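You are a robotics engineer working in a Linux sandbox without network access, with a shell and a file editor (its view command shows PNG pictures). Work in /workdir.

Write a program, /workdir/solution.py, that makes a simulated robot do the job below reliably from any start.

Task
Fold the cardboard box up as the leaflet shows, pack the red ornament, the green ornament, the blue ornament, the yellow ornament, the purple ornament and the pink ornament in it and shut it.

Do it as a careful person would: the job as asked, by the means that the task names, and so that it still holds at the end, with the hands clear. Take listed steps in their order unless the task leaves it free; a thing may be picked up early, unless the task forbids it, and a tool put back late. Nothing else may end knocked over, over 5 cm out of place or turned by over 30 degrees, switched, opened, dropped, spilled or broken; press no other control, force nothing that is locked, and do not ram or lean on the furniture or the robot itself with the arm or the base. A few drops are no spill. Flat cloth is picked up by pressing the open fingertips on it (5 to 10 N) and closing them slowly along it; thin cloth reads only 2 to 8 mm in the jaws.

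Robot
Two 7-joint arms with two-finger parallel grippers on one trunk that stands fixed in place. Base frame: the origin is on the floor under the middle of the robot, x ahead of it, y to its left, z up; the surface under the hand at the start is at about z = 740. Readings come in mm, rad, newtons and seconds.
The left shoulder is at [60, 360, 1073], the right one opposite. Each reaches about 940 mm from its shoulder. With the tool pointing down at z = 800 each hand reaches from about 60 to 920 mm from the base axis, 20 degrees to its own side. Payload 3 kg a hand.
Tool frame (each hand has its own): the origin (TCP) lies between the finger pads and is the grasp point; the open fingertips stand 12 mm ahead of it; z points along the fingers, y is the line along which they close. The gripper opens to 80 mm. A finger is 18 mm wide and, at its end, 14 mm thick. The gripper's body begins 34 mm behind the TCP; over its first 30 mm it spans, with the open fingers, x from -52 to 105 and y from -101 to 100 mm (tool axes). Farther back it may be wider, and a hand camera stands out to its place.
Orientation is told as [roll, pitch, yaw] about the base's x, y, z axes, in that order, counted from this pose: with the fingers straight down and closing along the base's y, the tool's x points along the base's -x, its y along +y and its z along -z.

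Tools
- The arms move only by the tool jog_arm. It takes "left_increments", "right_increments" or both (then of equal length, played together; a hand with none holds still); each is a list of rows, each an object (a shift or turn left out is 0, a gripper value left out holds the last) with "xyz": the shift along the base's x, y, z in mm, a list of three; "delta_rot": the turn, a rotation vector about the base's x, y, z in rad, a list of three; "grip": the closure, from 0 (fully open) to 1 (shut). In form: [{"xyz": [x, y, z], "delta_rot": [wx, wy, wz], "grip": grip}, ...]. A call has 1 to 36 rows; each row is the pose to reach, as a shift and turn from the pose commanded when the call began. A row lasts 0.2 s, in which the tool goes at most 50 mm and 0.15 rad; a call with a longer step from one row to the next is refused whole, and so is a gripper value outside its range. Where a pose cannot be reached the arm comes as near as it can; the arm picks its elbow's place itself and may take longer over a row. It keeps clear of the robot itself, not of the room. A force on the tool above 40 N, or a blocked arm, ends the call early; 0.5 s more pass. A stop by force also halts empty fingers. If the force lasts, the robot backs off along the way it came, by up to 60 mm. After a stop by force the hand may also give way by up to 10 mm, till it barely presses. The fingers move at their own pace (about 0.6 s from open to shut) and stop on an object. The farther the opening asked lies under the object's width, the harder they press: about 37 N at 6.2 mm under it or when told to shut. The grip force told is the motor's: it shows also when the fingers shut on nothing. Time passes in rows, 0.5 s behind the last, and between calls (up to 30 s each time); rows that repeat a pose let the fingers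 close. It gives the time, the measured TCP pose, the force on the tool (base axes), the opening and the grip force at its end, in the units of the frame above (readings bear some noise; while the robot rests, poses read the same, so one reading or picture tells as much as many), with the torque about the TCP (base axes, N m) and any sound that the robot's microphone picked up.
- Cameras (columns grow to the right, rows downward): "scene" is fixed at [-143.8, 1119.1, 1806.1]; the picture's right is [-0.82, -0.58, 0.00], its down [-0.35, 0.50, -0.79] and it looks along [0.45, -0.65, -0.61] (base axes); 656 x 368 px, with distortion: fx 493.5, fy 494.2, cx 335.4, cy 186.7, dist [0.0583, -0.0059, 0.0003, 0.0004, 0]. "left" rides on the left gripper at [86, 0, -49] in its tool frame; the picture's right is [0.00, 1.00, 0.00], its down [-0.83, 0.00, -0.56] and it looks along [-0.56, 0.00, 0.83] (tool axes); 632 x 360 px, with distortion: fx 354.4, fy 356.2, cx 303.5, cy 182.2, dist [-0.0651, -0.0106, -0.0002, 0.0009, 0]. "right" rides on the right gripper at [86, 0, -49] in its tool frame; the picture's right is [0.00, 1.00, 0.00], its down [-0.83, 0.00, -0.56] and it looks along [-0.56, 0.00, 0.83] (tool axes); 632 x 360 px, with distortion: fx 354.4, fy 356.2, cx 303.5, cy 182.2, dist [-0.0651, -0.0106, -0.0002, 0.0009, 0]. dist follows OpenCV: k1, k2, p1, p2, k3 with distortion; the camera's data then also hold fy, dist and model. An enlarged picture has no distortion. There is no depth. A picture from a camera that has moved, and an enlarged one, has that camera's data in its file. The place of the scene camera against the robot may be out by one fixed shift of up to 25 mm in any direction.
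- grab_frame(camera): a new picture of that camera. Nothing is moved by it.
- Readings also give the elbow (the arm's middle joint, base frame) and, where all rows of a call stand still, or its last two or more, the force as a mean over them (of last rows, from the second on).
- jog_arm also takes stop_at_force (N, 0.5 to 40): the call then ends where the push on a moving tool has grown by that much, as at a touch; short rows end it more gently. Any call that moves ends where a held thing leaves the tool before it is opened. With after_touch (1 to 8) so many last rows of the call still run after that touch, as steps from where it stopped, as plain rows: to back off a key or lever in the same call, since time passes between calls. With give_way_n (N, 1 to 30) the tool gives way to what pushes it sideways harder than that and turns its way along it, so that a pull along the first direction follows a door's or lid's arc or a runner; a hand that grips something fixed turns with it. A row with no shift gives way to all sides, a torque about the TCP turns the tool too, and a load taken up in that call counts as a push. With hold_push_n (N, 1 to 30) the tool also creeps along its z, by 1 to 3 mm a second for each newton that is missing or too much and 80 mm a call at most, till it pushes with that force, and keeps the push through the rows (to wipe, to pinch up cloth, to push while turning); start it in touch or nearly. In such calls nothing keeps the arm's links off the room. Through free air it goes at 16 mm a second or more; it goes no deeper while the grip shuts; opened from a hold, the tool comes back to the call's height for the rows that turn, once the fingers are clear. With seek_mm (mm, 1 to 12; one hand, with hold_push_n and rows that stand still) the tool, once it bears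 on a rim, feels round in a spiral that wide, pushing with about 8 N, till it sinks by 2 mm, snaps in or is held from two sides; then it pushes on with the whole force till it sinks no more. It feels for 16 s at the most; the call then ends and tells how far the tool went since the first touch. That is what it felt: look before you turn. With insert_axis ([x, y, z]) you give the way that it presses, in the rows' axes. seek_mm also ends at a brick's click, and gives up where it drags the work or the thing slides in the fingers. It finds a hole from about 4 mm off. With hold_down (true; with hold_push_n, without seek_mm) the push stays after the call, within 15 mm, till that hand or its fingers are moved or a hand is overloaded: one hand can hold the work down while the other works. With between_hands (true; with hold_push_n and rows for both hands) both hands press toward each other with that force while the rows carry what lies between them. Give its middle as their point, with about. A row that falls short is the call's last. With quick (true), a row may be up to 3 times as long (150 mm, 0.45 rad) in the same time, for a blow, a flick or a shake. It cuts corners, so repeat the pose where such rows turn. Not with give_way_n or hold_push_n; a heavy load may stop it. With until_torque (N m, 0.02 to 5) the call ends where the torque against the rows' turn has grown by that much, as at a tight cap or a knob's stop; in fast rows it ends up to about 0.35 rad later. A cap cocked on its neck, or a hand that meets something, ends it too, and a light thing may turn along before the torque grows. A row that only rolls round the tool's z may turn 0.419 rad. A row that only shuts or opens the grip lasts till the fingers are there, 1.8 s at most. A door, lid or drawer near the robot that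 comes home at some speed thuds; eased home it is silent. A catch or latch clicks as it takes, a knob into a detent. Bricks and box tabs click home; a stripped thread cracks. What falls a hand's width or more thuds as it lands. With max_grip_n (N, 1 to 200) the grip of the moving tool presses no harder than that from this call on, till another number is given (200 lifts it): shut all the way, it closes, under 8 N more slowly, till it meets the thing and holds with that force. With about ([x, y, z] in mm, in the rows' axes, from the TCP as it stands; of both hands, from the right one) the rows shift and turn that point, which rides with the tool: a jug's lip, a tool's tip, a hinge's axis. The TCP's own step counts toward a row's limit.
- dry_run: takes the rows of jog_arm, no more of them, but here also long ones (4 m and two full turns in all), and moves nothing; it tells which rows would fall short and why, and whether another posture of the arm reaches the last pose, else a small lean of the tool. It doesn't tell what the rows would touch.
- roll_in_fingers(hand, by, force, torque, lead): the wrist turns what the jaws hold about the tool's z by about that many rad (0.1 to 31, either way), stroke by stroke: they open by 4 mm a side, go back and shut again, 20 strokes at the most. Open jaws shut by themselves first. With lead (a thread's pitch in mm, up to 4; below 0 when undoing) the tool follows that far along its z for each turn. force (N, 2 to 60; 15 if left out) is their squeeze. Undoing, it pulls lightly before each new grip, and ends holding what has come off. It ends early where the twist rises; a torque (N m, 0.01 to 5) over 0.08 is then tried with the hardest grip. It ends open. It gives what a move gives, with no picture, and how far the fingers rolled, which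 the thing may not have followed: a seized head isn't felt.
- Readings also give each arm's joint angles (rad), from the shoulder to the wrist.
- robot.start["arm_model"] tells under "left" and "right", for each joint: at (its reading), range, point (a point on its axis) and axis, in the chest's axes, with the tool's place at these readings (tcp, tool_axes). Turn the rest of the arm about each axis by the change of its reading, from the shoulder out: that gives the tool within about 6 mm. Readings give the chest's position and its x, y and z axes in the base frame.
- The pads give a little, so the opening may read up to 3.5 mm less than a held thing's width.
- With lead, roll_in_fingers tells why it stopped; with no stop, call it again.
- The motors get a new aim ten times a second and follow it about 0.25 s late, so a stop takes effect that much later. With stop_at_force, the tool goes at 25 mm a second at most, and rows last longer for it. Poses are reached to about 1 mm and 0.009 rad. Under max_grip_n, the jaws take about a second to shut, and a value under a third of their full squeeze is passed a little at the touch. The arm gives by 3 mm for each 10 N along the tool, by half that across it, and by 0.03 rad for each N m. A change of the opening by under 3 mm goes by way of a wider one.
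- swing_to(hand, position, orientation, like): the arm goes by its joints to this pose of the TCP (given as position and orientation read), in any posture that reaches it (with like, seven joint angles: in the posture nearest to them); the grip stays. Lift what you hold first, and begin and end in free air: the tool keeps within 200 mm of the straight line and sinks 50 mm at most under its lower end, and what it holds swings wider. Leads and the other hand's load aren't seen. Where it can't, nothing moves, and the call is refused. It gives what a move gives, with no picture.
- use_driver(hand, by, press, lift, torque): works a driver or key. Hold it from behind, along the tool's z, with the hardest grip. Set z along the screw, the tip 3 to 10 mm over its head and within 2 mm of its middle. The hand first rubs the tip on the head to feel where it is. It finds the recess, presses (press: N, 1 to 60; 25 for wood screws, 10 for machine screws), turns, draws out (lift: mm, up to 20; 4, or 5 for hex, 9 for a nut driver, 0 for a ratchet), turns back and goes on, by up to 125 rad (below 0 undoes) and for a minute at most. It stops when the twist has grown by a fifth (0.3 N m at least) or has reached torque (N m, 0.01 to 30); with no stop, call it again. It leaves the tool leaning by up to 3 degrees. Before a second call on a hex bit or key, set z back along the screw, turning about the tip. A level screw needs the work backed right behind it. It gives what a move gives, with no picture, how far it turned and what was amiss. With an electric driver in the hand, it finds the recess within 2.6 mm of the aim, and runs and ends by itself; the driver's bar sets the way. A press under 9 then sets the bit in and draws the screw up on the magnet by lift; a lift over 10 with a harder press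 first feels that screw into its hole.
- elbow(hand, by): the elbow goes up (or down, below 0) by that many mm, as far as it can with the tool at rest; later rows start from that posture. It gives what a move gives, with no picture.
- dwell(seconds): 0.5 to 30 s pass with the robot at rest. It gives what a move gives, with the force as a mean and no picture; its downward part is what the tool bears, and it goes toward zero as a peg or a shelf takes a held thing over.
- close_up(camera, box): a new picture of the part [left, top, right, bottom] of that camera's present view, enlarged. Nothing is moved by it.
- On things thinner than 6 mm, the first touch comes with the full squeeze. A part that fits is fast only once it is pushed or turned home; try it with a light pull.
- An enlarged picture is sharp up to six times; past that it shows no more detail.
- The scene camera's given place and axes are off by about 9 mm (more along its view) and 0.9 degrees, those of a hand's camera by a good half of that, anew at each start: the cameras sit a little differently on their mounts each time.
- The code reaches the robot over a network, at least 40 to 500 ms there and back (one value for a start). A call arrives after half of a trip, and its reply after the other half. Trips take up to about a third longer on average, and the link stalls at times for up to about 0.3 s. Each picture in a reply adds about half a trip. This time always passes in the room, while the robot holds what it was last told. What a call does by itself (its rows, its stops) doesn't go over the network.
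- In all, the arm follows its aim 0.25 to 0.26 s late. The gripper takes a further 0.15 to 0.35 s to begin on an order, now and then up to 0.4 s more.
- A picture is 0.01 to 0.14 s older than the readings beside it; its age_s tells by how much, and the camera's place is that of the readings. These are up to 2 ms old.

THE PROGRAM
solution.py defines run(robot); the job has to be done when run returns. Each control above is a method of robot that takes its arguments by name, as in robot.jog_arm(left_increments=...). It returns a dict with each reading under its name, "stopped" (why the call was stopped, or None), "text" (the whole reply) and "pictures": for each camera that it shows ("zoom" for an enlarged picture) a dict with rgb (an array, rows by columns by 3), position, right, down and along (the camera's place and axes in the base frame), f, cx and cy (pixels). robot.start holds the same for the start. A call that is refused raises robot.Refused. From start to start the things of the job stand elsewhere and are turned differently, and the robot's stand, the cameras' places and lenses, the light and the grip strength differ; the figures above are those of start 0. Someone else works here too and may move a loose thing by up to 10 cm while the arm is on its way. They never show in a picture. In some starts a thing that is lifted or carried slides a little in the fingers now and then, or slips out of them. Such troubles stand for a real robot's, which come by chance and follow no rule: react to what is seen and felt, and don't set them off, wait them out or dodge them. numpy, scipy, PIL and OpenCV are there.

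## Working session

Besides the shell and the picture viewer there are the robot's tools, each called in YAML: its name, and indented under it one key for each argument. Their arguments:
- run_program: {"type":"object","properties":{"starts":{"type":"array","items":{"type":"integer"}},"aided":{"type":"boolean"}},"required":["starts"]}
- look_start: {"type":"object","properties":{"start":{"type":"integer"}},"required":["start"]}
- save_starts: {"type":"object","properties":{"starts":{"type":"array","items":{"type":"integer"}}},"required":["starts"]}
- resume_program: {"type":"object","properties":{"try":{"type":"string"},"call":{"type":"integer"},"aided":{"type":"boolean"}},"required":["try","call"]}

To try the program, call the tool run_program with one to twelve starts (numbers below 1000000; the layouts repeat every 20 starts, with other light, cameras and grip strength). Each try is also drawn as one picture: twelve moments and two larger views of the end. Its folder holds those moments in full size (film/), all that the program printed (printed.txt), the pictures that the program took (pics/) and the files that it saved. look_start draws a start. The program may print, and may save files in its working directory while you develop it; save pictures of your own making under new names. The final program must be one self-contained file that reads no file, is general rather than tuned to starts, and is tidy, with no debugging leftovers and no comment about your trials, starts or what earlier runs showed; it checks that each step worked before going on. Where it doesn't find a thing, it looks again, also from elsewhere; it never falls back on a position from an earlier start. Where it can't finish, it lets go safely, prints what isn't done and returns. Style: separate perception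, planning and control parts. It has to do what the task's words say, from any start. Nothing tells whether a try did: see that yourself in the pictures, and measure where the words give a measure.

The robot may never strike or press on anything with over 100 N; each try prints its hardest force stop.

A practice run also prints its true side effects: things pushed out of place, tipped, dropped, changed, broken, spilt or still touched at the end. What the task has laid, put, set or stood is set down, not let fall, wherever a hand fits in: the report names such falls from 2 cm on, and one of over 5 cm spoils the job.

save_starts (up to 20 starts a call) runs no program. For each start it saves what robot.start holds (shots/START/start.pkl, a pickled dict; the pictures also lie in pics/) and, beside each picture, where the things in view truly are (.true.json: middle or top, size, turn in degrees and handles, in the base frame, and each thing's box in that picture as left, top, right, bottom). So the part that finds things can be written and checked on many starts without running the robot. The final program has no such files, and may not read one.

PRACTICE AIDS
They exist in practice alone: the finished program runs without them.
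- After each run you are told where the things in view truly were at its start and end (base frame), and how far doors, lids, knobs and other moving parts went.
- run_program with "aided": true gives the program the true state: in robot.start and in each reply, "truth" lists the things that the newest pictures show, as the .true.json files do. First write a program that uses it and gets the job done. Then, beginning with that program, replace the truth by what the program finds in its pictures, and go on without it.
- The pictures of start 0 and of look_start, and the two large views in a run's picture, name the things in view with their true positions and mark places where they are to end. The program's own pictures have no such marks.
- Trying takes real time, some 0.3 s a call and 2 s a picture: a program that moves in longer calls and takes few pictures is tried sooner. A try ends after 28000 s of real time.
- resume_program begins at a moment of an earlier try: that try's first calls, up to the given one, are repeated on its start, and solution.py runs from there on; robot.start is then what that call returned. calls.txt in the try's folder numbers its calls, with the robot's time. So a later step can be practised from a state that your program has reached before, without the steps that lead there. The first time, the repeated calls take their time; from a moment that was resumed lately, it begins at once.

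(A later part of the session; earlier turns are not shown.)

```bash
cd /workdir; ls; cat mk2; wc -l src/*.py; ls runs | tail -20
```

```text
__pycache__
dev
m.png
m2.png
mk
mk2
ortho.py
pics
runs
shots
solution.py
src
src_bak_0750
src_bak_1215
src_bak_1335
start0
#!/bin/bash
# ./mk2            -> final solution.py ; ./mk2 dev/x.py -> dev build
cd /workdir
if [ $# = 0 ]; then cat src/[0-9]*.py > solution.py; else cat src/[0-9]*.py dev/h.py "$@" > solution.py; fi
python3 -m py_compile solution.py
   97 src/00_head.py
  145 src/10_model.py
  243 src/20_perception.py
   39 src/22_room.py
   61 src/24_ornaments.py
  481 src/30_planning.py
   97 src/40_arms.py
  166 src/50_bench.py
  388 src/60_job.py
 1717 total
069_start2
070_start0
070_start2
070_start3
070_start4
070_start7
070_start9
071_start0
072_start3
073_start3
074_start3
075_start3
076_start20
076_start21
076_start22
076_start24
076_start25
076_start26
076_start27
076_start28
```

```bash
cd /workdir; cat src/60_job.py
```

```text
# ======================================================================================
# Control: the job, step by step
# ======================================================================================

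SIDES = tuple(hand + ' side' for hand in HANDS)
EARS = tuple('%s %s ear' % (hand, end) for hand in HANDS for end in ('front', 'back'))
WINGS = tuple(hand + ' wing' for hand in HANDS)
LID_FOLDS = ('back wall', 'lid', *WINGS)
GRIPPED_FOLDS = (('right', 'right wing'), ('left', 'left wing'), ('left', 'flap'))     # and the hand that grips each


class Folding(Bench):
    """The steps that fold the box up.  Each checks its outcome and raises Mishap if it is to be tried again."""

    def need(self, fold, low, high=360):
        if not low <= self.box.folds[fold] <= high:
            raise Mishap('the %s stands at %.0f degrees' % (fold, self.box.folds[fold]))

    def find_blank(self):
        """Finds the blank roughly from high up.  Returns it and the view."""
        for x, y in ((215, 140), (300, 40), (300, 240)):
            self.arms.move({'left': Frame(x, y, 0).path([survey_pose((0, 0, 460), 310)])}, rest=1)
            view = self.view('left')
            box = search_box([view], Box(Frame(500, y, 0)), 240, 44)
            box, found = fit_box([view], box, cameras=[self.cameras['left']], reaches=(14, 10, 7, 4))
            if found > WELL_FOUND:
                return box, view
        raise Mishap('the blank is not in sight')

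    def survey(self):
        """Finds the blank, learns how the cameras sit and measures the free room round the blank."""
        box, *views = self.find_blank()
        for pose in (survey_pose((-110, 165, 400), 50), watch_pose()):
            self.move({hand: [pose] for hand in HANDS}, frame=Frame(*box.frame.origin[:2], 0))
            views += [self.view(hand) for hand in HANDS]
        self.box, found = fit_box(views, box, cameras=list(self.cameras.values()))
        if found < WELL_FOUND or min(fit_box([view], self.box)[1] for view in views) < FOUND:
            raise Mishap('the blank is not where it was')
        near, far = free_length(views, self.box)
        right, left = free_width(views[1:3], self.box, working_x(near, far, self.box))
        self.room = near, far, lane_middle(self.box.frame.origin[1], right, left)

    def square_up(self):
        """Slides the flat blank to where both hands have room round it."""
        start, goal = self.box.frame, self.working_frame()
        if start.near(goal, 7, 4):
            return
        self.hover({hand: [shifted(drag_pose(), w=90)] for hand in HANDS})
        self.move({hand: descent(drag_pose()) for hand in HANDS})
        beyond = goal.moved(angle=0.3 * (goal.angle - start.angle))         # the card lags in a turn
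        self.slide(dict.fromkeys(HANDS, drag_pose()), beyond, step=3)
        self.box = self.box.placed(goal)
        self.stand_by(*HANDS)
        self.look(HANDS)
        if not self.box.frame.near(goal, 7, 4):
            raise Mishap('the blank did not come along')

    def lift_sides(self):
        """Bends the sides up far enough for a fingertip to get under their edges."""
        lowest, highest = sorted(self.box.folds[side] for side in SIDES)
        if lowest >= 11:
            return
        if highest < 5:
            self.square_up()
        self.hover({hand: [shifted(side_landing(), w=90)] for hand in HANDS})
        self.move({hand: descent(side_landing()) for hand in HANDS})
        self.move({hand: side_lift_path() for hand in HANDS})
        self.stand_by(*HANDS)
        self.look(HANDS, dict.fromkeys(SIDES, 28))
        for side in SIDES:
            self.need(side, 11)

    def crease_sides(self):
        """Folds the sides far over, with a firm but limited push, so that they spring back upright."""
        angles = {hand: self.box.folds[hand + ' side'] for hand in HANDS}
        paths = {hand: side_raise_path(angles[hand], angles[OTHER[hand]]) for hand in HANDS}
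        self.hover({hand: path[:1] for hand, path in paths.items()})
        self.move(paths)
        angles, held = dict.fromkeys(HANDS, 128.0), 0
        for _ in range(14):
            for hand in HANDS:
                angles[hand] = min(angles[hand] + np.clip((32 - np.linalg.norm(self.force(hand))) / 2, -2, 8), 167)
            self.move({hand: [side_push(angles[hand])] for hand in HANDS}, step=1.5, rest=3)
            held += min(angles.values()) > 164
            if held == 3:
                break
        self.move({hand: side_leave_path() for hand in HANDS}, rest=0)
        self.stand_by(*HANDS)
        self.look(HANDS, {**dict.fromkeys(SIDES, 88), **dict.fromkeys(EARS, -20)})
        for side in SIDES:
            self.need(side, 85)

    def fold_ear(self, side, end):
        """Folds the front (end -1) or back (end 1) ear of that side in."""
        ear = '%s %s ear' % (side, 'front' if end < 0 else 'back')
        hand, grasp, laid_out = side, 'base' if end < 0 else 'corner', list
        if ear == 'left front ear' and self.box.frame.origin[0] < LEFT_REACHES_EAR:
            hand, grasp, laid_out = 'right', 'lid', across
        self.hold(OTHER[hand], grasp)
        if hand != side:
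            self.move({hand: [low_pass_pose()]}, rest=0)
        over, back = ear_paths(end)
        self.move({hand: laid_out(over)}, rest=22)
        self.move({hand: laid_out(back)}, rest=0)
        if end < 0:
            push, leave = side_nudge_paths()
            self.move({hand: laid_out(push)}, rest=6)
            self.move({hand: laid_out(leave)}, rest=0)
        self.stand_by(hand)
        self.look([hand], {ear: 92, side + ' side': 88})
        self.need(ear, 80)

    def lift_front(self):
        hand = 'right'
        self.hold('left', 'base')
        start = strip_pose(-157, -1, -3, outside=True)
        self.move({hand: [shifted(start, w=130), shifted(start, w=70)] + descent(start)})
        self.move({hand: [strip_pose(-147.5, -0.8, -3, outside=True)]}, step=3)
        radius = 78.5
        for low, high in ((0, 8), (8, 18), (18, 30), (30, 43), (43, 56)):
            self.move({hand: [strip_edge(a, radius) for a in np.linspace(low, high, 4)[1:]]}, rest=2)
            radius += np.clip((self.force(hand) @ heading(180 - high) - 4.8) * 0.45, -2, 2)
        self.move({hand: strip_leave_path()}, rest=0)
        self.stand_by(hand, pose=watch_pose(-70))
        self.look([hand], {'front wall': 20})
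        self.need('front wall', 10)

    def roll_front(self):
        hand = 'right'
        self.hold('left', 'base')
        raising, (bend, down) = wall_raise_path(), roll_paths()
        self.move({hand: [shifted(raising[0], w=60)] + raising})
        self.move({hand: bend})
        self.release()
        self.move({'left': [watch_pose(60, 160, 150)]}, rest=0)
        self.arms.heard = ''
        self.move({hand: down}, rest=0)
        self.move({hand: [latch_pose(-52, 17, -8, 27)]}, step=4)
        self.move({hand: [latch_pose(-62, pitch=-8)]}, step=4, rest=3)
        self.move({hand: [latch_pose(pitch=-3), latch_pose()]}, rest=2)
        for grip, w, rocking in ((6, 9, 0), (10, 5, 0), (16, 2, 4)):        # the jaws slide down and take the inner wall along
            if self.arms.heard.count('click') < 2:
                self.move({hand: [self.aim(hand)]}, rest=3, max_grip_n=grip)
                self.move({hand: [latch_pose(w=w, pitch=pitch) for pitch in (0, rocking, -rocking, 0)]}, step=2)
        self.move({hand: [latch_pose(-46, self.pose(hand).position[2] - TIP + 1, 0, 40)]}, max_grip_n=200)
        self.stand_by(*HANDS)
        self.box = self.box.folded({'front wall': 90, 'wall top': 81, 'inner wall': 99})
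        self.look(HANDS)
        if self.arms.heard.count('click') < 2:
            raise Mishap('the tabs did not click home')

    def raise_back(self):
        self.hold('left', 'wall')
        tipping, lowering, up, down = back_wall_paths()
        self.move(dict(zip(HANDS, tipping)))
        self.move(dict(zip(HANDS, lowering)))
        self.move({'right': up}, rest=20)
        self.move({'right': down}, rest=0)
        self.stand_by('right', pose=lid_watch_pose())
        self.look(['right'], {'back wall': 44, 'lid': 3})
        self.need('back wall', 33)

    def bend_by_grip(self, hand, fold):
        self.hold(OTHER[hand], 'corner')
        grip, bend, leave = (flap_paths if fold == 'flap' else wing_paths)(self.box.folds['back wall'], self.box.folds['lid'])
        self.move({hand: grip}, rest=3)
        if not 1.2 < self.pose(hand).opening < 6:
            raise Mishap('the fingers missed the %s' % fold)
        self.move({hand: bend}, rest=3)
        self.move({hand: leave}, rest=0)
        self.stand_by(hand, pose=lid_watch_pose())
        self.look([hand], {fold: 52, 'back wall': 44, 'lid': 1})
        self.need(fold, 38)


class Packing(Folding):
    """The steps that put the ornaments in, with the right hand while the left one watches."""

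    def __init__(self, robot):
        super().__init__(robot)
        self.loose, self.packed = {}, {}        # the faces' middles: in the base frame; in the box frame

    def reach(self, path, **options):
        return self.move({'right': mirrored('right', path)}, **options)

    def note_ornaments(self, level=22.0):
        """Notes where the ornaments lie that the right hand sees, and returns their colours."""
        faces = find_ornaments(self.view('right'), level)
        for colour, face in faces.items():
            self.forget(colour)
            if in_box(self.box.frame.to_local(face)):
                self.packed[colour] = self.box.frame.to_local(face)
            else:
                self.loose[colour] = face
        return list(faces)

    def forget(self, colour):
        self.loose.pop(colour, None)
        self.packed.pop(colour, None)

    def faces(self):
        return {**{colour: self.box.frame.to_local(face) for colour, face in self.loose.items()}, **self.packed}

    def find(self, colour):
        for u, v in SEARCH_PLACES:
            if colour not in self.faces():
                self.stand_by('right', pose=watch_pose(u, v, 200))
                self.note_ornaments()
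        if colour not in self.faces():
            raise Mishap('the %s ornament is not in sight' % colour)

    def carrying(self):
        return abs(self.pose('right').opening - 2 * ORNAMENT_RADIUS) < 6

    def pick(self, colour):
        """Grips the ornament and returns the pose in which it did."""
        others = self.faces()
        face = others.pop(colour)
        grip = pick_pose(self.box, face, list(others.values()))
        here = mirrored('right', [self.aim('right')])[0]
        way = carry_path(here._replace(opening=grip.opening), grip)[1:2] if abs(here.position[1]) < 130 else []
        self.reach([shifted(pose, w=20) for pose in way] + [at_level(grip, CARRY_LEVEL + 6)])
        self.forget(colour)
        self.note_ornaments()
        seen = self.faces().get(colour)
        if seen is None or np.linalg.norm((seen - face)[:2]) > 15:
            raise Mishap('the %s ornament is not where it was' % colour)
        self.forget(colour)
        grip = grip._replace(position=grip.position + seen - face)
        self.reach([shifted(grip, w=w) for w in (40, 25)])
        if self.reach([grip], step=4, stop_at_force=4):
            raise Mishap('the fingers met something beside the %s ornament' % colour)
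        grip = grip._replace(opening=SHUT)
        self.reach([grip], max_grip_n=20)
        if not self.carrying():
            raise Mishap('the fingers missed the %s ornament' % colour)
        return grip

    def set_down(self, pose):
        """Lowers the ornament from above till it bears on something, and lets go there if that is low enough."""
        path = [at_level(pose, CARRY_LEVEL - 1), shifted(pose, w=14)] + descent(shifted(pose, w=-3))[2:]
        self.reach([step._replace(opening=SHUT) for step in path], step=5, stop_at_force=3)
        height = self.pose('right').position[2] - pose.position[2]
        if height > 12:
            raise Mishap('something is in the way, %.0f mm above the ornament\'s place' % height)
        here = self.aim('right')._replace(opening=PUT_OPENING)
        self.move({'right': [here]})
        self.move({'right': [shifted(here, w=12), at_level(here, CARRY_LEVEL + 6)]})

    def pack(self, colour):
        self.find(colour)
        if colour in self.packed and well_packed(self.packed[colour]):
            return
        grip = self.pick(colour)
        try:
            slot = put_pose(self.box, list(self.packed.values()))
            self.reach(carry_path(grip, slot))
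            self.box = self.box.placed(self.check_place(HANDS))
            if not self.carrying():
                raise Mishap('the %s ornament slipped out of the fingers' % colour)
            self.set_down(slot)
        except Trouble:
            if self.carrying() and self.aim('right').opening == SHUT:
                self.reach(carry_path(mirrored('right', [self.aim('right')])[0], grip))
                self.set_down(grip)
            raise
        self.packed[colour] = slot.position - (TIP - GRIP_DEPTH) * W
        self.note_ornaments(FLOOR + ORNAMENT_HEIGHT)

    def pack_all(self):
        """Packs what isn't in the box yet and then looks in."""
        self.leave_in_place()
        self.stand_by('left', pose=watch_pose(20, 180, 300))
        for colour in COLOURS:
            self.pack(colour)
        self.stand_by('right', pose=watch_pose(0, 30, 200))
        self.look(HANDS)
        self.packed = {}
        self.note_ornaments(FLOOR + ORNAMENT_HEIGHT)
        for colour in COLOURS:
            if colour not in self.packed or not well_packed(self.packed[colour]):
                raise Mishap('the %s ornament does not lie well in the box' % colour)


class Job(Packing):
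    """The steps that shut the box, and the order of all steps."""

    def put_wings_in(self):
        self.leave_in_place(LID_FOLDS)
        for hand, fold in GRIPPED_FOLDS:
            if self.box.folds[fold] < 35:
                self.bend_by_grip(hand, fold)
                return self.put_wings_in()
        come, over = lid_raise_paths(self.box.folds['back wall'], self.box.folds['lid'])
        self.hover({hand: path[:1] for hand, path in zip(HANDS, come)})
        self.move(dict(zip(HANDS, come)))
        self.move({'left': over})
        self.move({'right': stop_to_wing_path()})
        squeeze, lower, leave = (dict(zip(HANDS, paths)) for paths in wings_in_paths())
        self.move(squeeze)
        if self.move(lower, stop_at_force=15):
            raise Mishap('a wing did not go in')
        self.move(leave)
        self.stand_by(*HANDS)
        self.box = self.box.placed(self.box.frame.moved(u=5))
        self.look(HANDS, dict(zip(LID_FOLDS, (90, 73, 88, 88))))
        self.need('lid', 62)
        for wing in WINGS:
            self.need(wing, 82)

    def tuck_flap(self):
        come, tuck = flap_tuck_paths(self.box.folds['lid'])
        self.hover({hand: path[:1] for hand, path in zip(HANDS, come)})
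        self.move(dict(zip(HANDS, come)))
        self.move({'right': tuck})
        self.move({'left': back_stop_leave_path()}, rest=0)
        self.stand_by(*HANDS)
        self.look(HANDS, {'lid': 80, 'flap': 96})
        self.need('lid', 77)
        self.need('flap', 78)

    def shut_lid(self):
        press, leave = lid_shut_paths()
        self.hover({'right': [shifted(press[0], w=50)]})
        self.move({'right': press}, rest=10)
        self.move({'right': leave}, rest=0)
        self.stand_by(*HANDS)
        self.box = self.box.folded({'flap': 90})
        self.look(HANDS, {'lid': 90})
        self.need('lid', 85)

    def steps(self):
        """What each step does, the step, and the folds that may have changed if it goes wrong."""
        return [('find the blank', self.survey, None),
                ('square the blank up', self.square_up, ()),
                ('lift the sides', self.lift_sides, SIDES),
                ('fold the sides up', self.crease_sides, SIDES + EARS),
                *[('fold the %s front ear in' % hand, partial(self.fold_ear, hand, -1), (hand + ' front ear',)) for hand in HANDS],
                ('lift the front wall', self.lift_front, ('front wall',)),
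                ('roll the front wall over', self.roll_front, ('front wall', 'wall top', 'inner wall')),
                *[('fold the %s back ear in' % hand, partial(self.fold_ear, hand, 1), (hand + ' back ear',)) for hand in HANDS],
                ('raise the back wall', self.raise_back, ('back wall', 'lid')),
                *[('fold the ' + fold, partial(self.bend_by_grip, hand, fold), ('back wall', 'lid', fold)) for hand, fold in GRIPPED_FOLDS],
                ('pack the ornaments', self.pack_all, ()),
                ('put the wings in', self.put_wings_in, LID_FOLDS),
                ('tuck the flap in', self.tuck_flap, ('lid', 'flap')),
                ('shut the lid', self.shut_lid, ('lid',))]

    def let_go(self):
        """Opens the jaws a little where they are, and draws both hands back."""
        for hand in HANDS:
            pose = self.aim(hand)._replace(opening=min(self.pose(hand).opening + 8, OPEN))
            if hand != self.holder and pose.position[2] < 220:
                with suppress(Mishap):
                    self.move({hand: [pose]}, max_grip_n=200)
                    self.move({hand: [shifted(pose, *-40 * pose.axes[:, 2])]}, rest=0)
        if self.holder:
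            self.stand_by(OTHER[self.holder], pose=self.watching())
        self.release()
        self.stand_by(*HANDS, pose=self.watching())

    def attempt(self, step, folds, tries=5):
        for tried in range(1, tries + 1):
            try:
                if tried > 1 and folds is not None:
                    self.let_go()
                    self.look(HANDS, {fold: self.box.folds[fold] for fold in folds})
                return step()
            except Mishap as mishap:
                print('Try %d: %s.' % (tried, mishap))
        raise Trouble('it went wrong %d times' % tries)


def run(robot):
    job = Job(robot)
    steps = job.steps()
    for done, (task, step, folds) in enumerate(steps):
        try:
            job.attempt(step, folds)
        except (Trouble, robot.Refused) as trouble:
            print('Could not %s: %s.' % (task, trouble))
            print('Not done: %s.' % ', '.join(task for task, *_ in steps[done:]))
            with suppress(Trouble, robot.Refused):
                job.let_go()
            return
    print('The box is folded, packed and shut.')
```

```bash
cd /workdir; cat src/00_head.py src/30_planning.py
```

```text
"""Fold a cardboard mailer box from its flat blank, pack six ornaments in it and shut it.

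The file has five parts: geometry, the model of the box, perception, planning and control.
Lengths are in mm and angles in degrees.  The box frame has its origin on the table under the
middle of the box's base: u points to the lid, v to the left and w up.
"""
import math
from collections import namedtuple
from contextlib import suppress
from functools import partial
from itertools import product

import cv2
import numpy as np
from scipy import ndimage
from scipy.optimize import least_squares
from scipy.spatial.transform import Rotation

HANDS = ('left', 'right')
SIDE = {'left': 1, 'right': -1}
OTHER = {'left': 'right', 'right': 'left'}
TABLE_Z = 740.0


class Trouble(Exception):
    """A step cannot be finished."""


class Mishap(Trouble):
    """A try at a step went wrong; the step may be tried again."""


# ======================================================================================
# Geometry
# ======================================================================================

def vec(*values):
    return np.array(values, float)


def sin(angle):
    return math.sin(math.radians(angle))


def cos(angle):
    return math.cos(math.radians(angle))


def unit(v):
    return v / np.linalg.norm(v, axis=-1, keepdims=True)


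def turn(axis, angle):
    """Rotation matrix about a unit axis."""
    x, y, z = axis
    k = np.array([[0, -z, y], [z, 0, -x], [-y, x, 0]])
    return np.eye(3) + sin(angle) * k + (1 - cos(angle)) * k @ k


def heading(angle):
    """Unit vector in the u-w plane, raised by the angle from the u axis."""
    return vec(cos(angle), 0, sin(angle))


U, V, W = np.eye(3)
TOOL_DOWN = np.diag([-1.0, 1.0, -1.0])

Pose = namedtuple('Pose', 'position axes opening')


class Frame:
    """A place and a turn on the table."""

    def __init__(self, x, y, angle, z=TABLE_Z):
        self.origin, self.angle, self.axes = vec(x, y, z), angle, turn(W, angle)

    def to_base(self, points):
        return self.origin + points @ self.axes.T

    def to_local(self, points):
        return (points - self.origin) @ self.axes

    def moved(self, u=0.0, v=0.0, angle=0.0):
        x, y, z = self.to_base(vec(u, v, 0))
        return Frame(x, y, self.angle + angle, z)

    def towards(self, other, share):
        x, y, z = self.origin + share * (other.origin - self.origin)
        return Frame(x, y, self.angle + share * (other.angle - self.angle), z)

    def near(self, other, distance, angle):
        return np.linalg.norm(self.origin - other.origin) < distance and abs(self.angle - other.angle) < angle

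    def path(self, poses):
        """Hand poses given in this frame, told in the base frame."""
        return [Pose(self.to_base(p.position), self.axes @ p.axes, p.opening) for p in poses]



# ======================================================================================
# Planning: hand paths in the box frame.  They are laid out for the left hand; mirrored()
# gives the right hand's.
# ======================================================================================

MIRROR = np.diag([1.0, -1.0, 1.0])


def mirrored(hand, path):
    if hand == 'left':
        return list(path)
    return [Pose(MIRROR @ p.position, MIRROR @ p.axes @ MIRROR, p.opening) for p in path]


def across(path):
    """The right hand's path that puts its fingers where the left hand's would be."""
    return mirrored('right', [pose._replace(axes=pose.axes * (-1, -1, 1)) for pose in path])


def upright(yaw=-90.0, lean=0.0, pitch=0.0):
    """Tool axes with the fingers down; the wrist leans to the left and pitches to the front."""
    return turn(V, -pitch) @ turn(U, -lean) @ turn(W, yaw) @ TOOL_DOWN


def touching(at, axes, opening, point=(0, 0, 0)):
    """The pose that brings a point of the tool to a place."""
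    return Pose(vec(*at) - axes @ vec(*point), axes, opening)


def shifted(pose, u=0.0, v=0.0, w=0.0, opening=None):
    return Pose(pose.position + vec(u, v, w), pose.axes, pose.opening if opening is None else opening)


def descent(pose):
    """The way down to a pose, slow enough at its end to touch softly."""
    return [shifted(pose, w=w) for w in (30, 14, 9, 6, 4.8, 3.6, 2.4, 1.2, 0)]


# ---- Looking

def watch_pose(u=20.0, v=125.0, w=235.0):
    """Above and beside the box, with the hand camera looking across it."""
    return Pose(vec(u, v, w), upright(), OPEN)


def low_pass_pose():
    """From here a hand can reach across under the other arm."""
    return Pose(vec(-110, 100, 110), upright(), SHUT)


def lid_watch_pose():
    """High enough to show the raised lid clear of the fingers."""
    return watch_pose(55, 85, 300)


def survey_pose(eye, aim):
    """Puts the hand camera at the eye, looking ahead and down at the aim's u."""
    pitch = math.degrees(math.atan2(aim - eye[0], eye[2])) - CAMERA_SLANT
    return touching(eye, upright(0, 0, pitch), OPEN, CAMERA_PLACE)


# ---- Where to work

LEFT_REACHES_EAR = 448.0                        # nearer than this x, the left arm would fold up too far


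def working_x(near, far, box):
    """Where the box has room on the table as far as it is folded, and is well within both arms' reach."""
    front = 90 if box.folds['inner wall'] > 45 else 170
    back = 277 if box.folds['back wall'] < 30 else 232
    return min(max(495, near + front), far - back)


def lane_middle(y, right, left):
    """The y that leaves the fingers room on both sides of the blank."""
    margin = min(160, (left - right) / 2)
    return min(max(y, right + margin), left - margin)


def slide_frames(start, goal):
    """Squares the box up in its lane, then moves it along."""
    squared = Frame(start.origin[0], goal.origin[1], goal.angle)
    frames = []
    for a, b in ((start, squared), (squared, goal)):
        count = math.ceil(max(np.linalg.norm(b.origin - a.origin) / 8, abs(b.angle - a.angle) / 2.5))
        frames += [a.towards(b, (k + 1) / count) for k in range(count)]
    return frames


# ---- Holding

# Open fingertips that press the card down, out of the other hand's way; jaws across the double front wall.
GRASPS = {'base': Pose(vec(88, 58, 16), upright(lean=8), OPEN), 'lid': Pose(vec(215, 0, 16), upright(0), OPEN),
          'corner': Pose(vec(-66, 58, 27), upright(), SHUT), 'wall': Pose(vec(-66, 25, 27), upright(), SHUT)}


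def tipped(pose, angle):
    """The pose that goes along when the box is tipped up about its front edge."""
    tip, edge = turn(V, -angle), vec(-70, 0, 0)
    return Pose(edge + tip @ (pose.position - edge), tip @ pose.axes, pose.opening)


# ---- The sides

def side_pose(v, w, lean=0.0):
    return touching((0, v, w), upright(lean=lean), 48, (-HALF_FINGER, 0, TIP))


def drag_pose():
    """Fingertips that bear lightly on the flat side."""
    return side_pose(106, 0.4, -8)


def side_landing():
    return side_pose(129.5, -1, -8)


def side_lift_path():
    """The finger's face squeezes against the edge of the side, which rises with it."""
    def lifted(angle):
        radius = np.interp(angle, [12, 16, 25, 30, 45], [31.5, 32.5, 32.5, 34.5, 35.5])
        height = (radius + (SIDE_HEIGHT - radius) * max(0, 1 - angle / 60)) * sin(angle)
        return side_pose(HALF_WIDTH + radius * cos(angle), height, -8 * max(0, 1 - angle / 60))

    return ([side_pose(v, 0, -8) for v in (*np.linspace(128, 118, 9), 118, 118)]
            + [lifted(a) for a in (4, 8, 12, 12, 16, 20, 25, 25, *range(28, 65, 4))]
            + [side_pose(107, 44), side_pose(117, 44), side_pose(128, 50)])


def side_push(angle):
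    """The fingertip on the outer face of the side, 7 mm from its edge."""
    if angle < 90:
        return side_pose(HALF_WIDTH + SIDE_HEIGHT * cos(angle) + PLY * sin(angle), max(1, PLY + SIDE_HEIGHT * sin(angle) - 7))
    radius = SIDE_HEIGHT - 7
    return side_pose(HALF_WIDTH + radius * cos(angle) + PLY * sin(angle), PLY + radius * sin(angle) - PLY * cos(angle))


def side_raise_path(own, other):
    """Comes down beside a side and folds it over.  If the two sides stand unevenly, the higher one goes first."""
    uneven = abs(own - other) > 12
    start = min(own, 85 if uneven else other, 85) - 4
    come = [shifted(side_push(start), v=6, w=w) for w in (70, 45, 25, 10, 0)]
    angles = list(np.linspace(start, 88, 10))
    if uneven:
        angles = angles + [88] * 10 if own > other else [start] * 10 + angles
    return come + [side_push(a) for a in (*angles, *range(96, 129, 8))]


def side_leave_path():
    return [side_push(a) for a in np.linspace(150, 65, 7)] + [side_pose(106, 70)]


def side_nudge_paths():
    """Sets a side upright again that its front ear has dragged outward."""
    def at(v, w):
        return touching((-45, v, w), upright(), SHUT, (-HALF_FINGER, 0, TIP))

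    return [at(108, 60), at(108, 22), at(98, 22), at(90, 22), at(86.5, 22)], [at(100, 22), at(100, 70)]


# ---- The ears

def ear_push(end, angle, w=13.0):
    """Shut fingers on the outer face of the front (end -1) or back (end 1) ear."""
    if angle < 0:
        at, face = vec(end * 96, 89.4 - 47 * sin(angle), w), 1
    else:
        if angle <= 90:
            radius, face = np.interp(angle, [0, 30, 55, 90], [32, 36, 42, 38.6]), 1
        else:
            radius, face = np.interp(angle, [90, 110, 160], [20.6, 19.5, 28]), -1
        at = (vec(end * EAR_HINGE, 88, w) + radius * vec(end * cos(angle), -sin(angle), 0)
              + PLY * vec(end * sin(angle), cos(angle), 0))
    away = vec(end * max(sin(angle), 0), max(cos(angle), 0), 0)
    axes = Rotation.from_rotvec(np.cross(W, away) * math.radians(10)).as_matrix() @ upright()
    return touching(at, axes, SHUT, (-HALF_FINGER * face, -end * FINGER, TIP))


def ear_paths(end):
    """Folds the ear far in, so that it springs back square; then the way off it."""
    come = [shifted(ear_push(end, -45), u=-end * u, w=w) for u, w in ((60, 60), (45, 20), (25, 5), (0, 0))]
    over = [ear_push(end, a) for a in (-30, -15, *np.linspace(0, 160, 15))]
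    return come + over, [ear_push(end, a) for a in np.linspace(145, 75, 4)] + [ear_push(end, 75, 55)]


# ---- The front wall and the inner wall that is rolled over it

def strip_pose(u, w, pitch, opening=44.0, outside=False):
    """The tip of the rear finger, by its outer face or its pad, at the front strip."""
    point = (0, opening / 2 + FINGER * outside, TIP)
    return touching((u, 12, w), upright(pitch=pitch), opening, point)


def strip_edge(angle, radius, pitch=-3.0):
    return strip_pose(-HALF_LENGTH - radius * cos(angle), radius * sin(angle), pitch, outside=True)


def strip_face(wall, bend, radius, pitch=30.0, outside=False):
    """On the outer face of the inner wall, which is bent so far from the front wall."""
    top = min(max(bend - 11, bend / 2), 85)
    point = (vec(-HALF_LENGTH, 0, PLY) + WALL_HEIGHT * heading(180 - wall) + WALL_TOP * heading(180 - wall - top)
             + radius * heading(180 - wall - bend) + PLY * heading(270 - wall - bend))
    return strip_pose(point[0], point[2], pitch, outside=outside)


def strip_leave_path():
    return [strip_pose(-135, 72, 0, outside=True), strip_pose(-170, 72, 0, outside=True)]


def wall_raise_path():
    """Goes under the lifted strip and pushes it upright."""
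    return ([strip_pose(-165, w, 2, outside=True) for w in (72, 35, 20, 12)]
            + [strip_edge(a, 78, a / 2) for a in range(8, 61, 6)]
            + [strip_face(wall, 10, 32, outside=True) for wall in (65, 75, 84)])


def roll_paths():
    """Bends the inner wall over the ears; then shuts the jaws on it, which brings its tabs over the slots."""
    bend = ([strip_face(*at, outside=True) for at in ((90, 18, 32), (91, 30, 32), (91, 30, 32), (91, 45, 34),
                                                      (91, 58, 38), (91, 58, 38))]
            + [strip_face(*at) for at in ((91, 64, 29), (91, 68, 30), (91, 68, 30), (88, 76, 30), (88, 84, 30), (88, 92, 30),
                                          (88, 92, 30), (88, 98, 30), (88, 104, 30), (88, 104, 30), (88, 113, 30, 27),
                                          (88, 122, 30, 23))])
    down = [strip_pose(-42, 25, 12, 38), strip_pose(-47, 20.5, 0, 30), strip_pose(-47, 20.5, 0, 30)]
    return bend, down


def latch_pose(u=-66.0, w=16.0, pitch=0.0, opening=SHUT):
    return strip_pose(u, w, pitch, opening)


# ---- The back wall, the wings and the flap

# The opening and the jaws' shift as they shut on a panel that leans on the outer one.
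CLOSING_IN = ((OPEN, 30), (OPEN, 30), (48, 20), (20, 6), (SHUT, 0))


def lid_point(wall, lid, along, inward=0.0):
    """A point of the lid's middle line for these angles of the back wall and the lid."""
    return (vec(HALF_LENGTH, 0, PLY) + WALL_HEIGHT * heading(wall)
            + along * heading(wall + lid) + inward * heading(wall + lid + 90))


def wing_lift(wall, lid, lean=25.0, tip=0.0):
    """Slanted fingers under the edge of the flat wing, with the box tipped so far."""
    at = tipped(Pose(lid_point(wall, lid, 90, -PLY) + 113 * V, TOOL_DOWN, SHUT), tip).position
    return touching(at, upright(lean=lean), SHUT, (-HALF_FINGER, -FINGER, -TIP))


def back_wall_paths():
    """The holder tips the box, the lifter reaches under the lid; pairs of their paths, then the lifter's own two."""
    held, under = GRASPS['wall'], wing_lift(0, 0, tip=16)
    tipping = [held, tipped(held, 16)], [shifted(under, v=35, w=30), shifted(under, v=35, w=-14)]
    reach = [shifted(under, v=v, w=-14) for v in (24, 12, 0)] + [shifted(under, w=-7), under, under]
    tips, walls = np.linspace(14, 0, 6), np.linspace(5, 35, 6)
    lowering = ([tipped(held, tip) for tip in [16] * len(reach) + list(tips)],
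                reach + [wing_lift(a, min(0.6 * a, 9), tip=tip) for tip, a in zip(tips, walls)])
    up = [wing_lift(a, 9, np.interp(a, [35, 60], [25, 35])) for a in range(42, 91, 7)] + [wing_lift(91, 14, 35)]
    off = shifted(wing_lift(42, 0), v=40)
    down = [wing_lift(*at, 35) for at in ((80, 8), (70, 5), (60, 2), (50, 0), (42, 0))] + [off, shifted(off, w=70)]
    return tipping, lowering, up, down


def wing_grip(wall, lid, wing, opening, radius=22.0, inward=0.0, facing=None):
    """Jaws on the wing, coming slantwise from its front end."""
    angle = wall + lid if facing is None else facing
    along = heading(angle)
    out = V * cos(wing) + heading(angle + 90) * sin(wing)
    z, x = -along * cos(35) - out * sin(35), out * cos(35) - along * sin(35)
    at = lid_point(wall, lid, 98, inward) + LID_HALF_WIDTH * V + radius * out
    return Pose(at, np.stack([x, np.cross(z, x), z], 1), opening)


def wing_paths(wall, lid, top=100.0):
    """Grips the wing; folds it; lets it spring back in the jaws and leaves it."""
    rest = 0.52 * top
    grip = ([wing_grip(wall, lid, 0, OPEN, radius, 10, 65) for radius in (75, 22)]
            + [wing_grip(65, 5, 0, opening, 22, inward) for opening, inward in CLOSING_IN])
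    fold = [wing_grip(65, 5, a, SHUT) for a in np.linspace(7, top, 14)]
    leave = ([wing_grip(back, 5, a, SHUT) for back, a in zip(np.linspace(62, 46, 6), np.linspace(top - 8, rest, 6))]
             + [wing_grip(46, 5, rest, 20)] * 3 + [wing_grip(46, 5, rest, 20, 70)])
    return grip, fold, leave


def flap_grip(wall, flap, opening, radius=19.0, inward=0.0, v=52.0):
    """Jaws on the flap, coming from its free edge."""
    angle = wall + 5 + flap
    at = lid_point(wall, 5, LID_LENGTH) + radius * heading(angle) + inward * heading(angle + 90) + v * V
    return Pose(at, upright(pitch=angle - 90), opening)


def flap_paths(wall, lid, top=105.0):
    """Grips the flap; folds it; lets it spring back in the jaws and leaves it."""
    rest, start = 0.52 * top, wall + lid - 4
    grip = ([flap_grip(start, 60 - start, OPEN, 75, 8, 75), flap_grip(start, 60 - start, OPEN, 19, 8),
             flap_grip(55, 7, OPEN, 19, 25)] + [flap_grip(62, 0, opening, 19, inward) for opening, inward in CLOSING_IN])
    fold = [flap_grip(np.interp(a, [0, 40, top], [62, 60, 40]), a, SHUT) for a in np.linspace(7, top, 15)]
    leave = ([flap_grip(44, a, SHUT) for a in np.linspace(top - 8, rest, 6)]
             + [flap_grip(44, rest, 20)] * 3 + [flap_grip(44, rest, 20, 70)])
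    return grip, fold, leave


# ---- Packing.  These poses are the right hand's own, not mirrored.

FLOOR = 2 * PLY
GRIP_DEPTH = 9.0                                # how far the fingertips reach down an ornament
PICK_OPENING, PUT_OPENING = 60.0, 45.5
CARRY_LEVEL = 66.0                              # of the face, which takes the ornament just over the walls
PACKING_ROOM = vec((-30, -55), (38, 55))        # for the ornaments' middles, clear of the flap and the wings

# u, v and the hand's yaw, in an order that leaves the fingers room beside each ornament.
SLOTS = ((1, -9, -20), (38, 19, 30), (38, -38, -35), (8, 55, 88), (-30, 27, -5), (-11, -55, 66))


# From where the right hand looks for ornaments: beside the box, over it, then farther afield.
SEARCH_PLACES = ((0, 300), (0, 30), (0, 170), (-150, 200), (150, 300), (0, 430), (-150, 30), (0, -100))


def in_box(face):
    return abs(face[0]) < HALF_LENGTH - 10 and abs(face[1]) < HALF_WIDTH - 10


def well_packed(face):
    """Whether an ornament lies where the wings and the flap can pass it."""
    return face[0] > PACKING_ROOM[0, 0] - 4 and abs(face[1]) < PACKING_ROOM[1, 1] + 4


def ornament_grip(face, yaw, opening):
    """Jaws round the ornament whose face has its middle there."""
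    return Pose(face + (TIP - GRIP_DEPTH) * W, upright(yaw), opening)


def at_level(pose, level):
    """The grip, raised or lowered till the face is at that level."""
    return shifted(pose, w=level + TIP - GRIP_DEPTH - pose.position[2])


def carry_path(start, end):
    """From one grip's place to above another's, low and clear of the raised lid."""
    outer = max(start.position[1], end.position[1], key=abs)
    gate = Pose(vec(0, np.clip(outer, -150, 150), 0), end.axes, start.opening)
    return [at_level(pose, CARRY_LEVEL)._replace(opening=start.opening) for pose in (start, gate, end)]


def obstacles(box, faces):
    """Points on the card and on the rims of those ornaments, in the box frame."""
    rim = ORNAMENT_RADIUS * vec(*[(cos(a), sin(a), 0) for a in range(0, 360, 10)])
    return np.concatenate([box.frame.to_local(box.locate(CARD_PANEL, CARD_POINT))] + [face + rim for face in faces])


def pick_pose(box, face, others):
    """The grip on an ornament that keeps the hand clear of the box and of the other ornaments."""
    points = obstacles(box, others)

    def merit(choice):
        yaw, opening = choice
        return min(clearance(ornament_grip(face, *choice), points), 8) + opening / 5 - abs(yaw - 45) / 90

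    return ornament_grip(face, *max(product(range(-75, 106, 15), (PICK_OPENING, 50)), key=merit))


def put_pose(box, packed):
    """Where the next ornament goes: in or near its slot, else wherever there is room, else on top of another one."""
    points = obstacles(box, packed)

    def room(u, v, yaw, level=FLOOR):
        face = vec(u, v, level + ORNAMENT_HEIGHT)
        gaps = [np.linalg.norm((face - other)[:2]) - 2 * ORNAMENT_RADIUS for other in packed if other[2] > level + 6]
        pose = ornament_grip(face, yaw, PUT_OPENING)
        return min(clearance(pose, points), *gaps, 4), pose

    def best(choices):
        return max((room(*choice) for choice in choices), key=lambda found: round(found[0]))

    u, v, yaw = next((slot for slot in SLOTS if all(np.linalg.norm(slot[:2] - face[:2]) > 15 for face in packed)))
    yaws = range(-75, 91, 15)
    near = [(*np.clip((u + du, v + dv), *PACKING_ROOM), yaw + dyaw) for dyaw, du, dv in product((0, -8, 8), *[(0, -2, 2)] * 2)]
    anywhere = product(*np.linspace(*PACKING_ROOM, 12).T, yaws)
    on_top = [(*np.clip(face[:2], *PACKING_ROOM), yaw, FLOOR + ORNAMENT_HEIGHT) for face in packed for yaw in yaws]
    for choices in (near, anywhere, on_top):
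        spare, pose = best(choices)
        if spare >= 1.5:
            return pose
    raise Trouble('there is no room for it in the box')


# ---- Shutting the lid

def flap_point(wall, lid, direction, radius):
    """A point on the outer face of the flap, which points that way."""
    return lid_point(wall, lid, LID_LENGTH) + radius * heading(direction) + PLY * heading(direction - 90)


def lid_push(wall, lid, lean=0.0, pitch=0.0, v=35.0, radius=9.0):
    """The inner finger on the flap's root, where its push bears down on the box."""
    at = flap_point(wall, lid, min(wall + lid + 60, 180 + pitch), radius) + v * V
    return touching(at, upright(-180, lean, pitch), OPEN, (-HALF_FINGER, OPEN / 2, TIP))


def lid_straddle(lid, v):
    """As lid_push, with the outer finger beside the left wing at v.  It sinks with the wing that it swings in."""
    lean, pitch, radius = (np.interp(lid, [38, 74], span) for span in ((26, 21), (0, 12), (9, 2)))
    lean -= np.interp(v, [80, 100], [0, 7])
    return lid_push(90, lid, lean, pitch, v - OPEN * cos(lean), radius)


def wing_push(lid, v):
    """Shut fingers beside the wing."""
    axes = upright(lean=20, pitch=np.interp(lid, [38, 74], [-20, 12]))
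    return touching(lid_point(90, lid, 97, np.interp(v, [80, 100], [17, 12])) + v * V, axes, SHUT, (-HALF_FINGER, 0, TIP))


def front_stop():
    return touching((-HALF_LENGTH - PLY, 0, 25), upright(0, 0, 20), OPEN, (-HALF_FINGER, 0, TIP))


def back_stop():
    return touching((HALF_LENGTH + PLY, 0, 35), upright(-180, 0, -18), OPEN, (-HALF_FINGER, 0, TIP))


def flap_push(lid, flap, opening=30.0):
    """The front finger's pad on the flap, and the rear finger's tip just over the lid."""
    at = flap_point(90, lid, 90 + lid + flap, 16) + 10 * V
    return touching(at, upright(pitch=20), opening, (0, -opening / 2, TIP))


def lid_press(lid):
    return touching(lid_point(90, lid, 116, -PLY), upright(0, 0, 12), OPEN, (HALF_FINGER, 0, TIP))


def lid_raise_paths(wall, lid):
    """The pusher's and the stop's way to the box; then the pusher's, which brings the lid half over."""
    come = ([shifted(lid_push(wall, lid), u=15, w=w) for w in (70, 30, 10, 0)],
            [shifted(front_stop(), u=-15, w=w) for w in (85, 30, 5)] + [shifted(front_stop(), u=-1)])
    stages = [(*at, 0) for at in zip(np.linspace(wall, 82, 7), np.linspace(0, 6, 7))]
    stages += [(88, 8, 0), (90, 13, 0), (90, 13, 0), (90, 19, 4), (90, 24, 8), (90, 29, 12), (90, 34, 16), (90, 38, 19)]
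    return come, [lid_push(raised, np.clip(lid, bent, 38), lean) for raised, bent, lean in stages]


def stop_to_wing_path():
    return [shifted(front_stop(), u=-15), shifted(front_stop(), u=-40, w=35), Pose(vec(-110, 110, 110), upright(-45), SHUT),
            Pose(vec(-50, 150, 120), upright(), SHUT), wing_push(38, 112)]


def wings_in_paths():
    """Pairs of paths: both hands squeeze the wings; lower the lid by them; and let go."""
    def both(places):
        return [lid_straddle(*at) for at in places], [wing_push(*at) for at in places]

    squeeze = both([(38, v) for v in (104, 98, 92, 87, 83, 80, 78, 76, 76, 77)])
    lower = both([(42, 77), (46, 77), (50, 77), (55, 78), (60, 79), (65, 80), (70, 80), (74, 80)])
    straddler, pusher = ([shifted(path[-1], v=v) for v in (4, 10, 10)] for path in lower)
    leave = (straddler + [shifted(straddler[-1], w=w) for w in (5, 10, 20, 30, 50)],
             pusher + [shifted(pusher[-1], v=v) for v in (5, 10, 20, 30, 35)])
    return squeeze, lower, leave


def flap_tuck_paths(lid):
    """The stop's and the pusher's way to the box; then the pusher's, which puts the flap behind the front wall."""
    first = flap_push(lid, 54)
    come = ([Pose(vec(100, 60, 150), back_stop().axes, OPEN), shifted(back_stop(), u=6, w=55), shifted(back_stop(), u=6),
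             back_stop()],
            [Pose(vec(-120, 60, 150), first.axes, first.opening), shifted(first, u=-18, w=40), shifted(first, u=-16, w=12),
             shifted(first, u=-10, w=3)])
    bend = ([shifted(first, u=-5, w=1), first] + [flap_push(lid, a) for a in (65, 75, 85, 85)]
            + [shifted(flap_push(lid, 95), u=3)] + [shifted(flap_push(lid, 103), u=5)] * 3)
    last = flap_push(80.5, 103)
    lower = [shifted(flap_push(a, 103), u=5) for a in (*np.linspace(lid, 80.5, 5)[1:], 80.5)]
    return come, bend + lower + [shifted(last, u=-2), shifted(last, u=-10, w=3), shifted(last, u=-14, w=30)]


def back_stop_leave_path():
    return [shifted(back_stop(), u=10), shifted(back_stop(), u=15, w=55), Pose(vec(100, 200, 180), upright(-120), OPEN)]


def lid_shut_paths():
    """Presses the lid home; then the way off it."""
    return ([shifted(lid_press(79), w=15)] + [lid_press(lid) for lid in (79, 82, 85, 88, 90, 91)],
            [shifted(lid_press(90), w=w) for w in (10, 60)])
```

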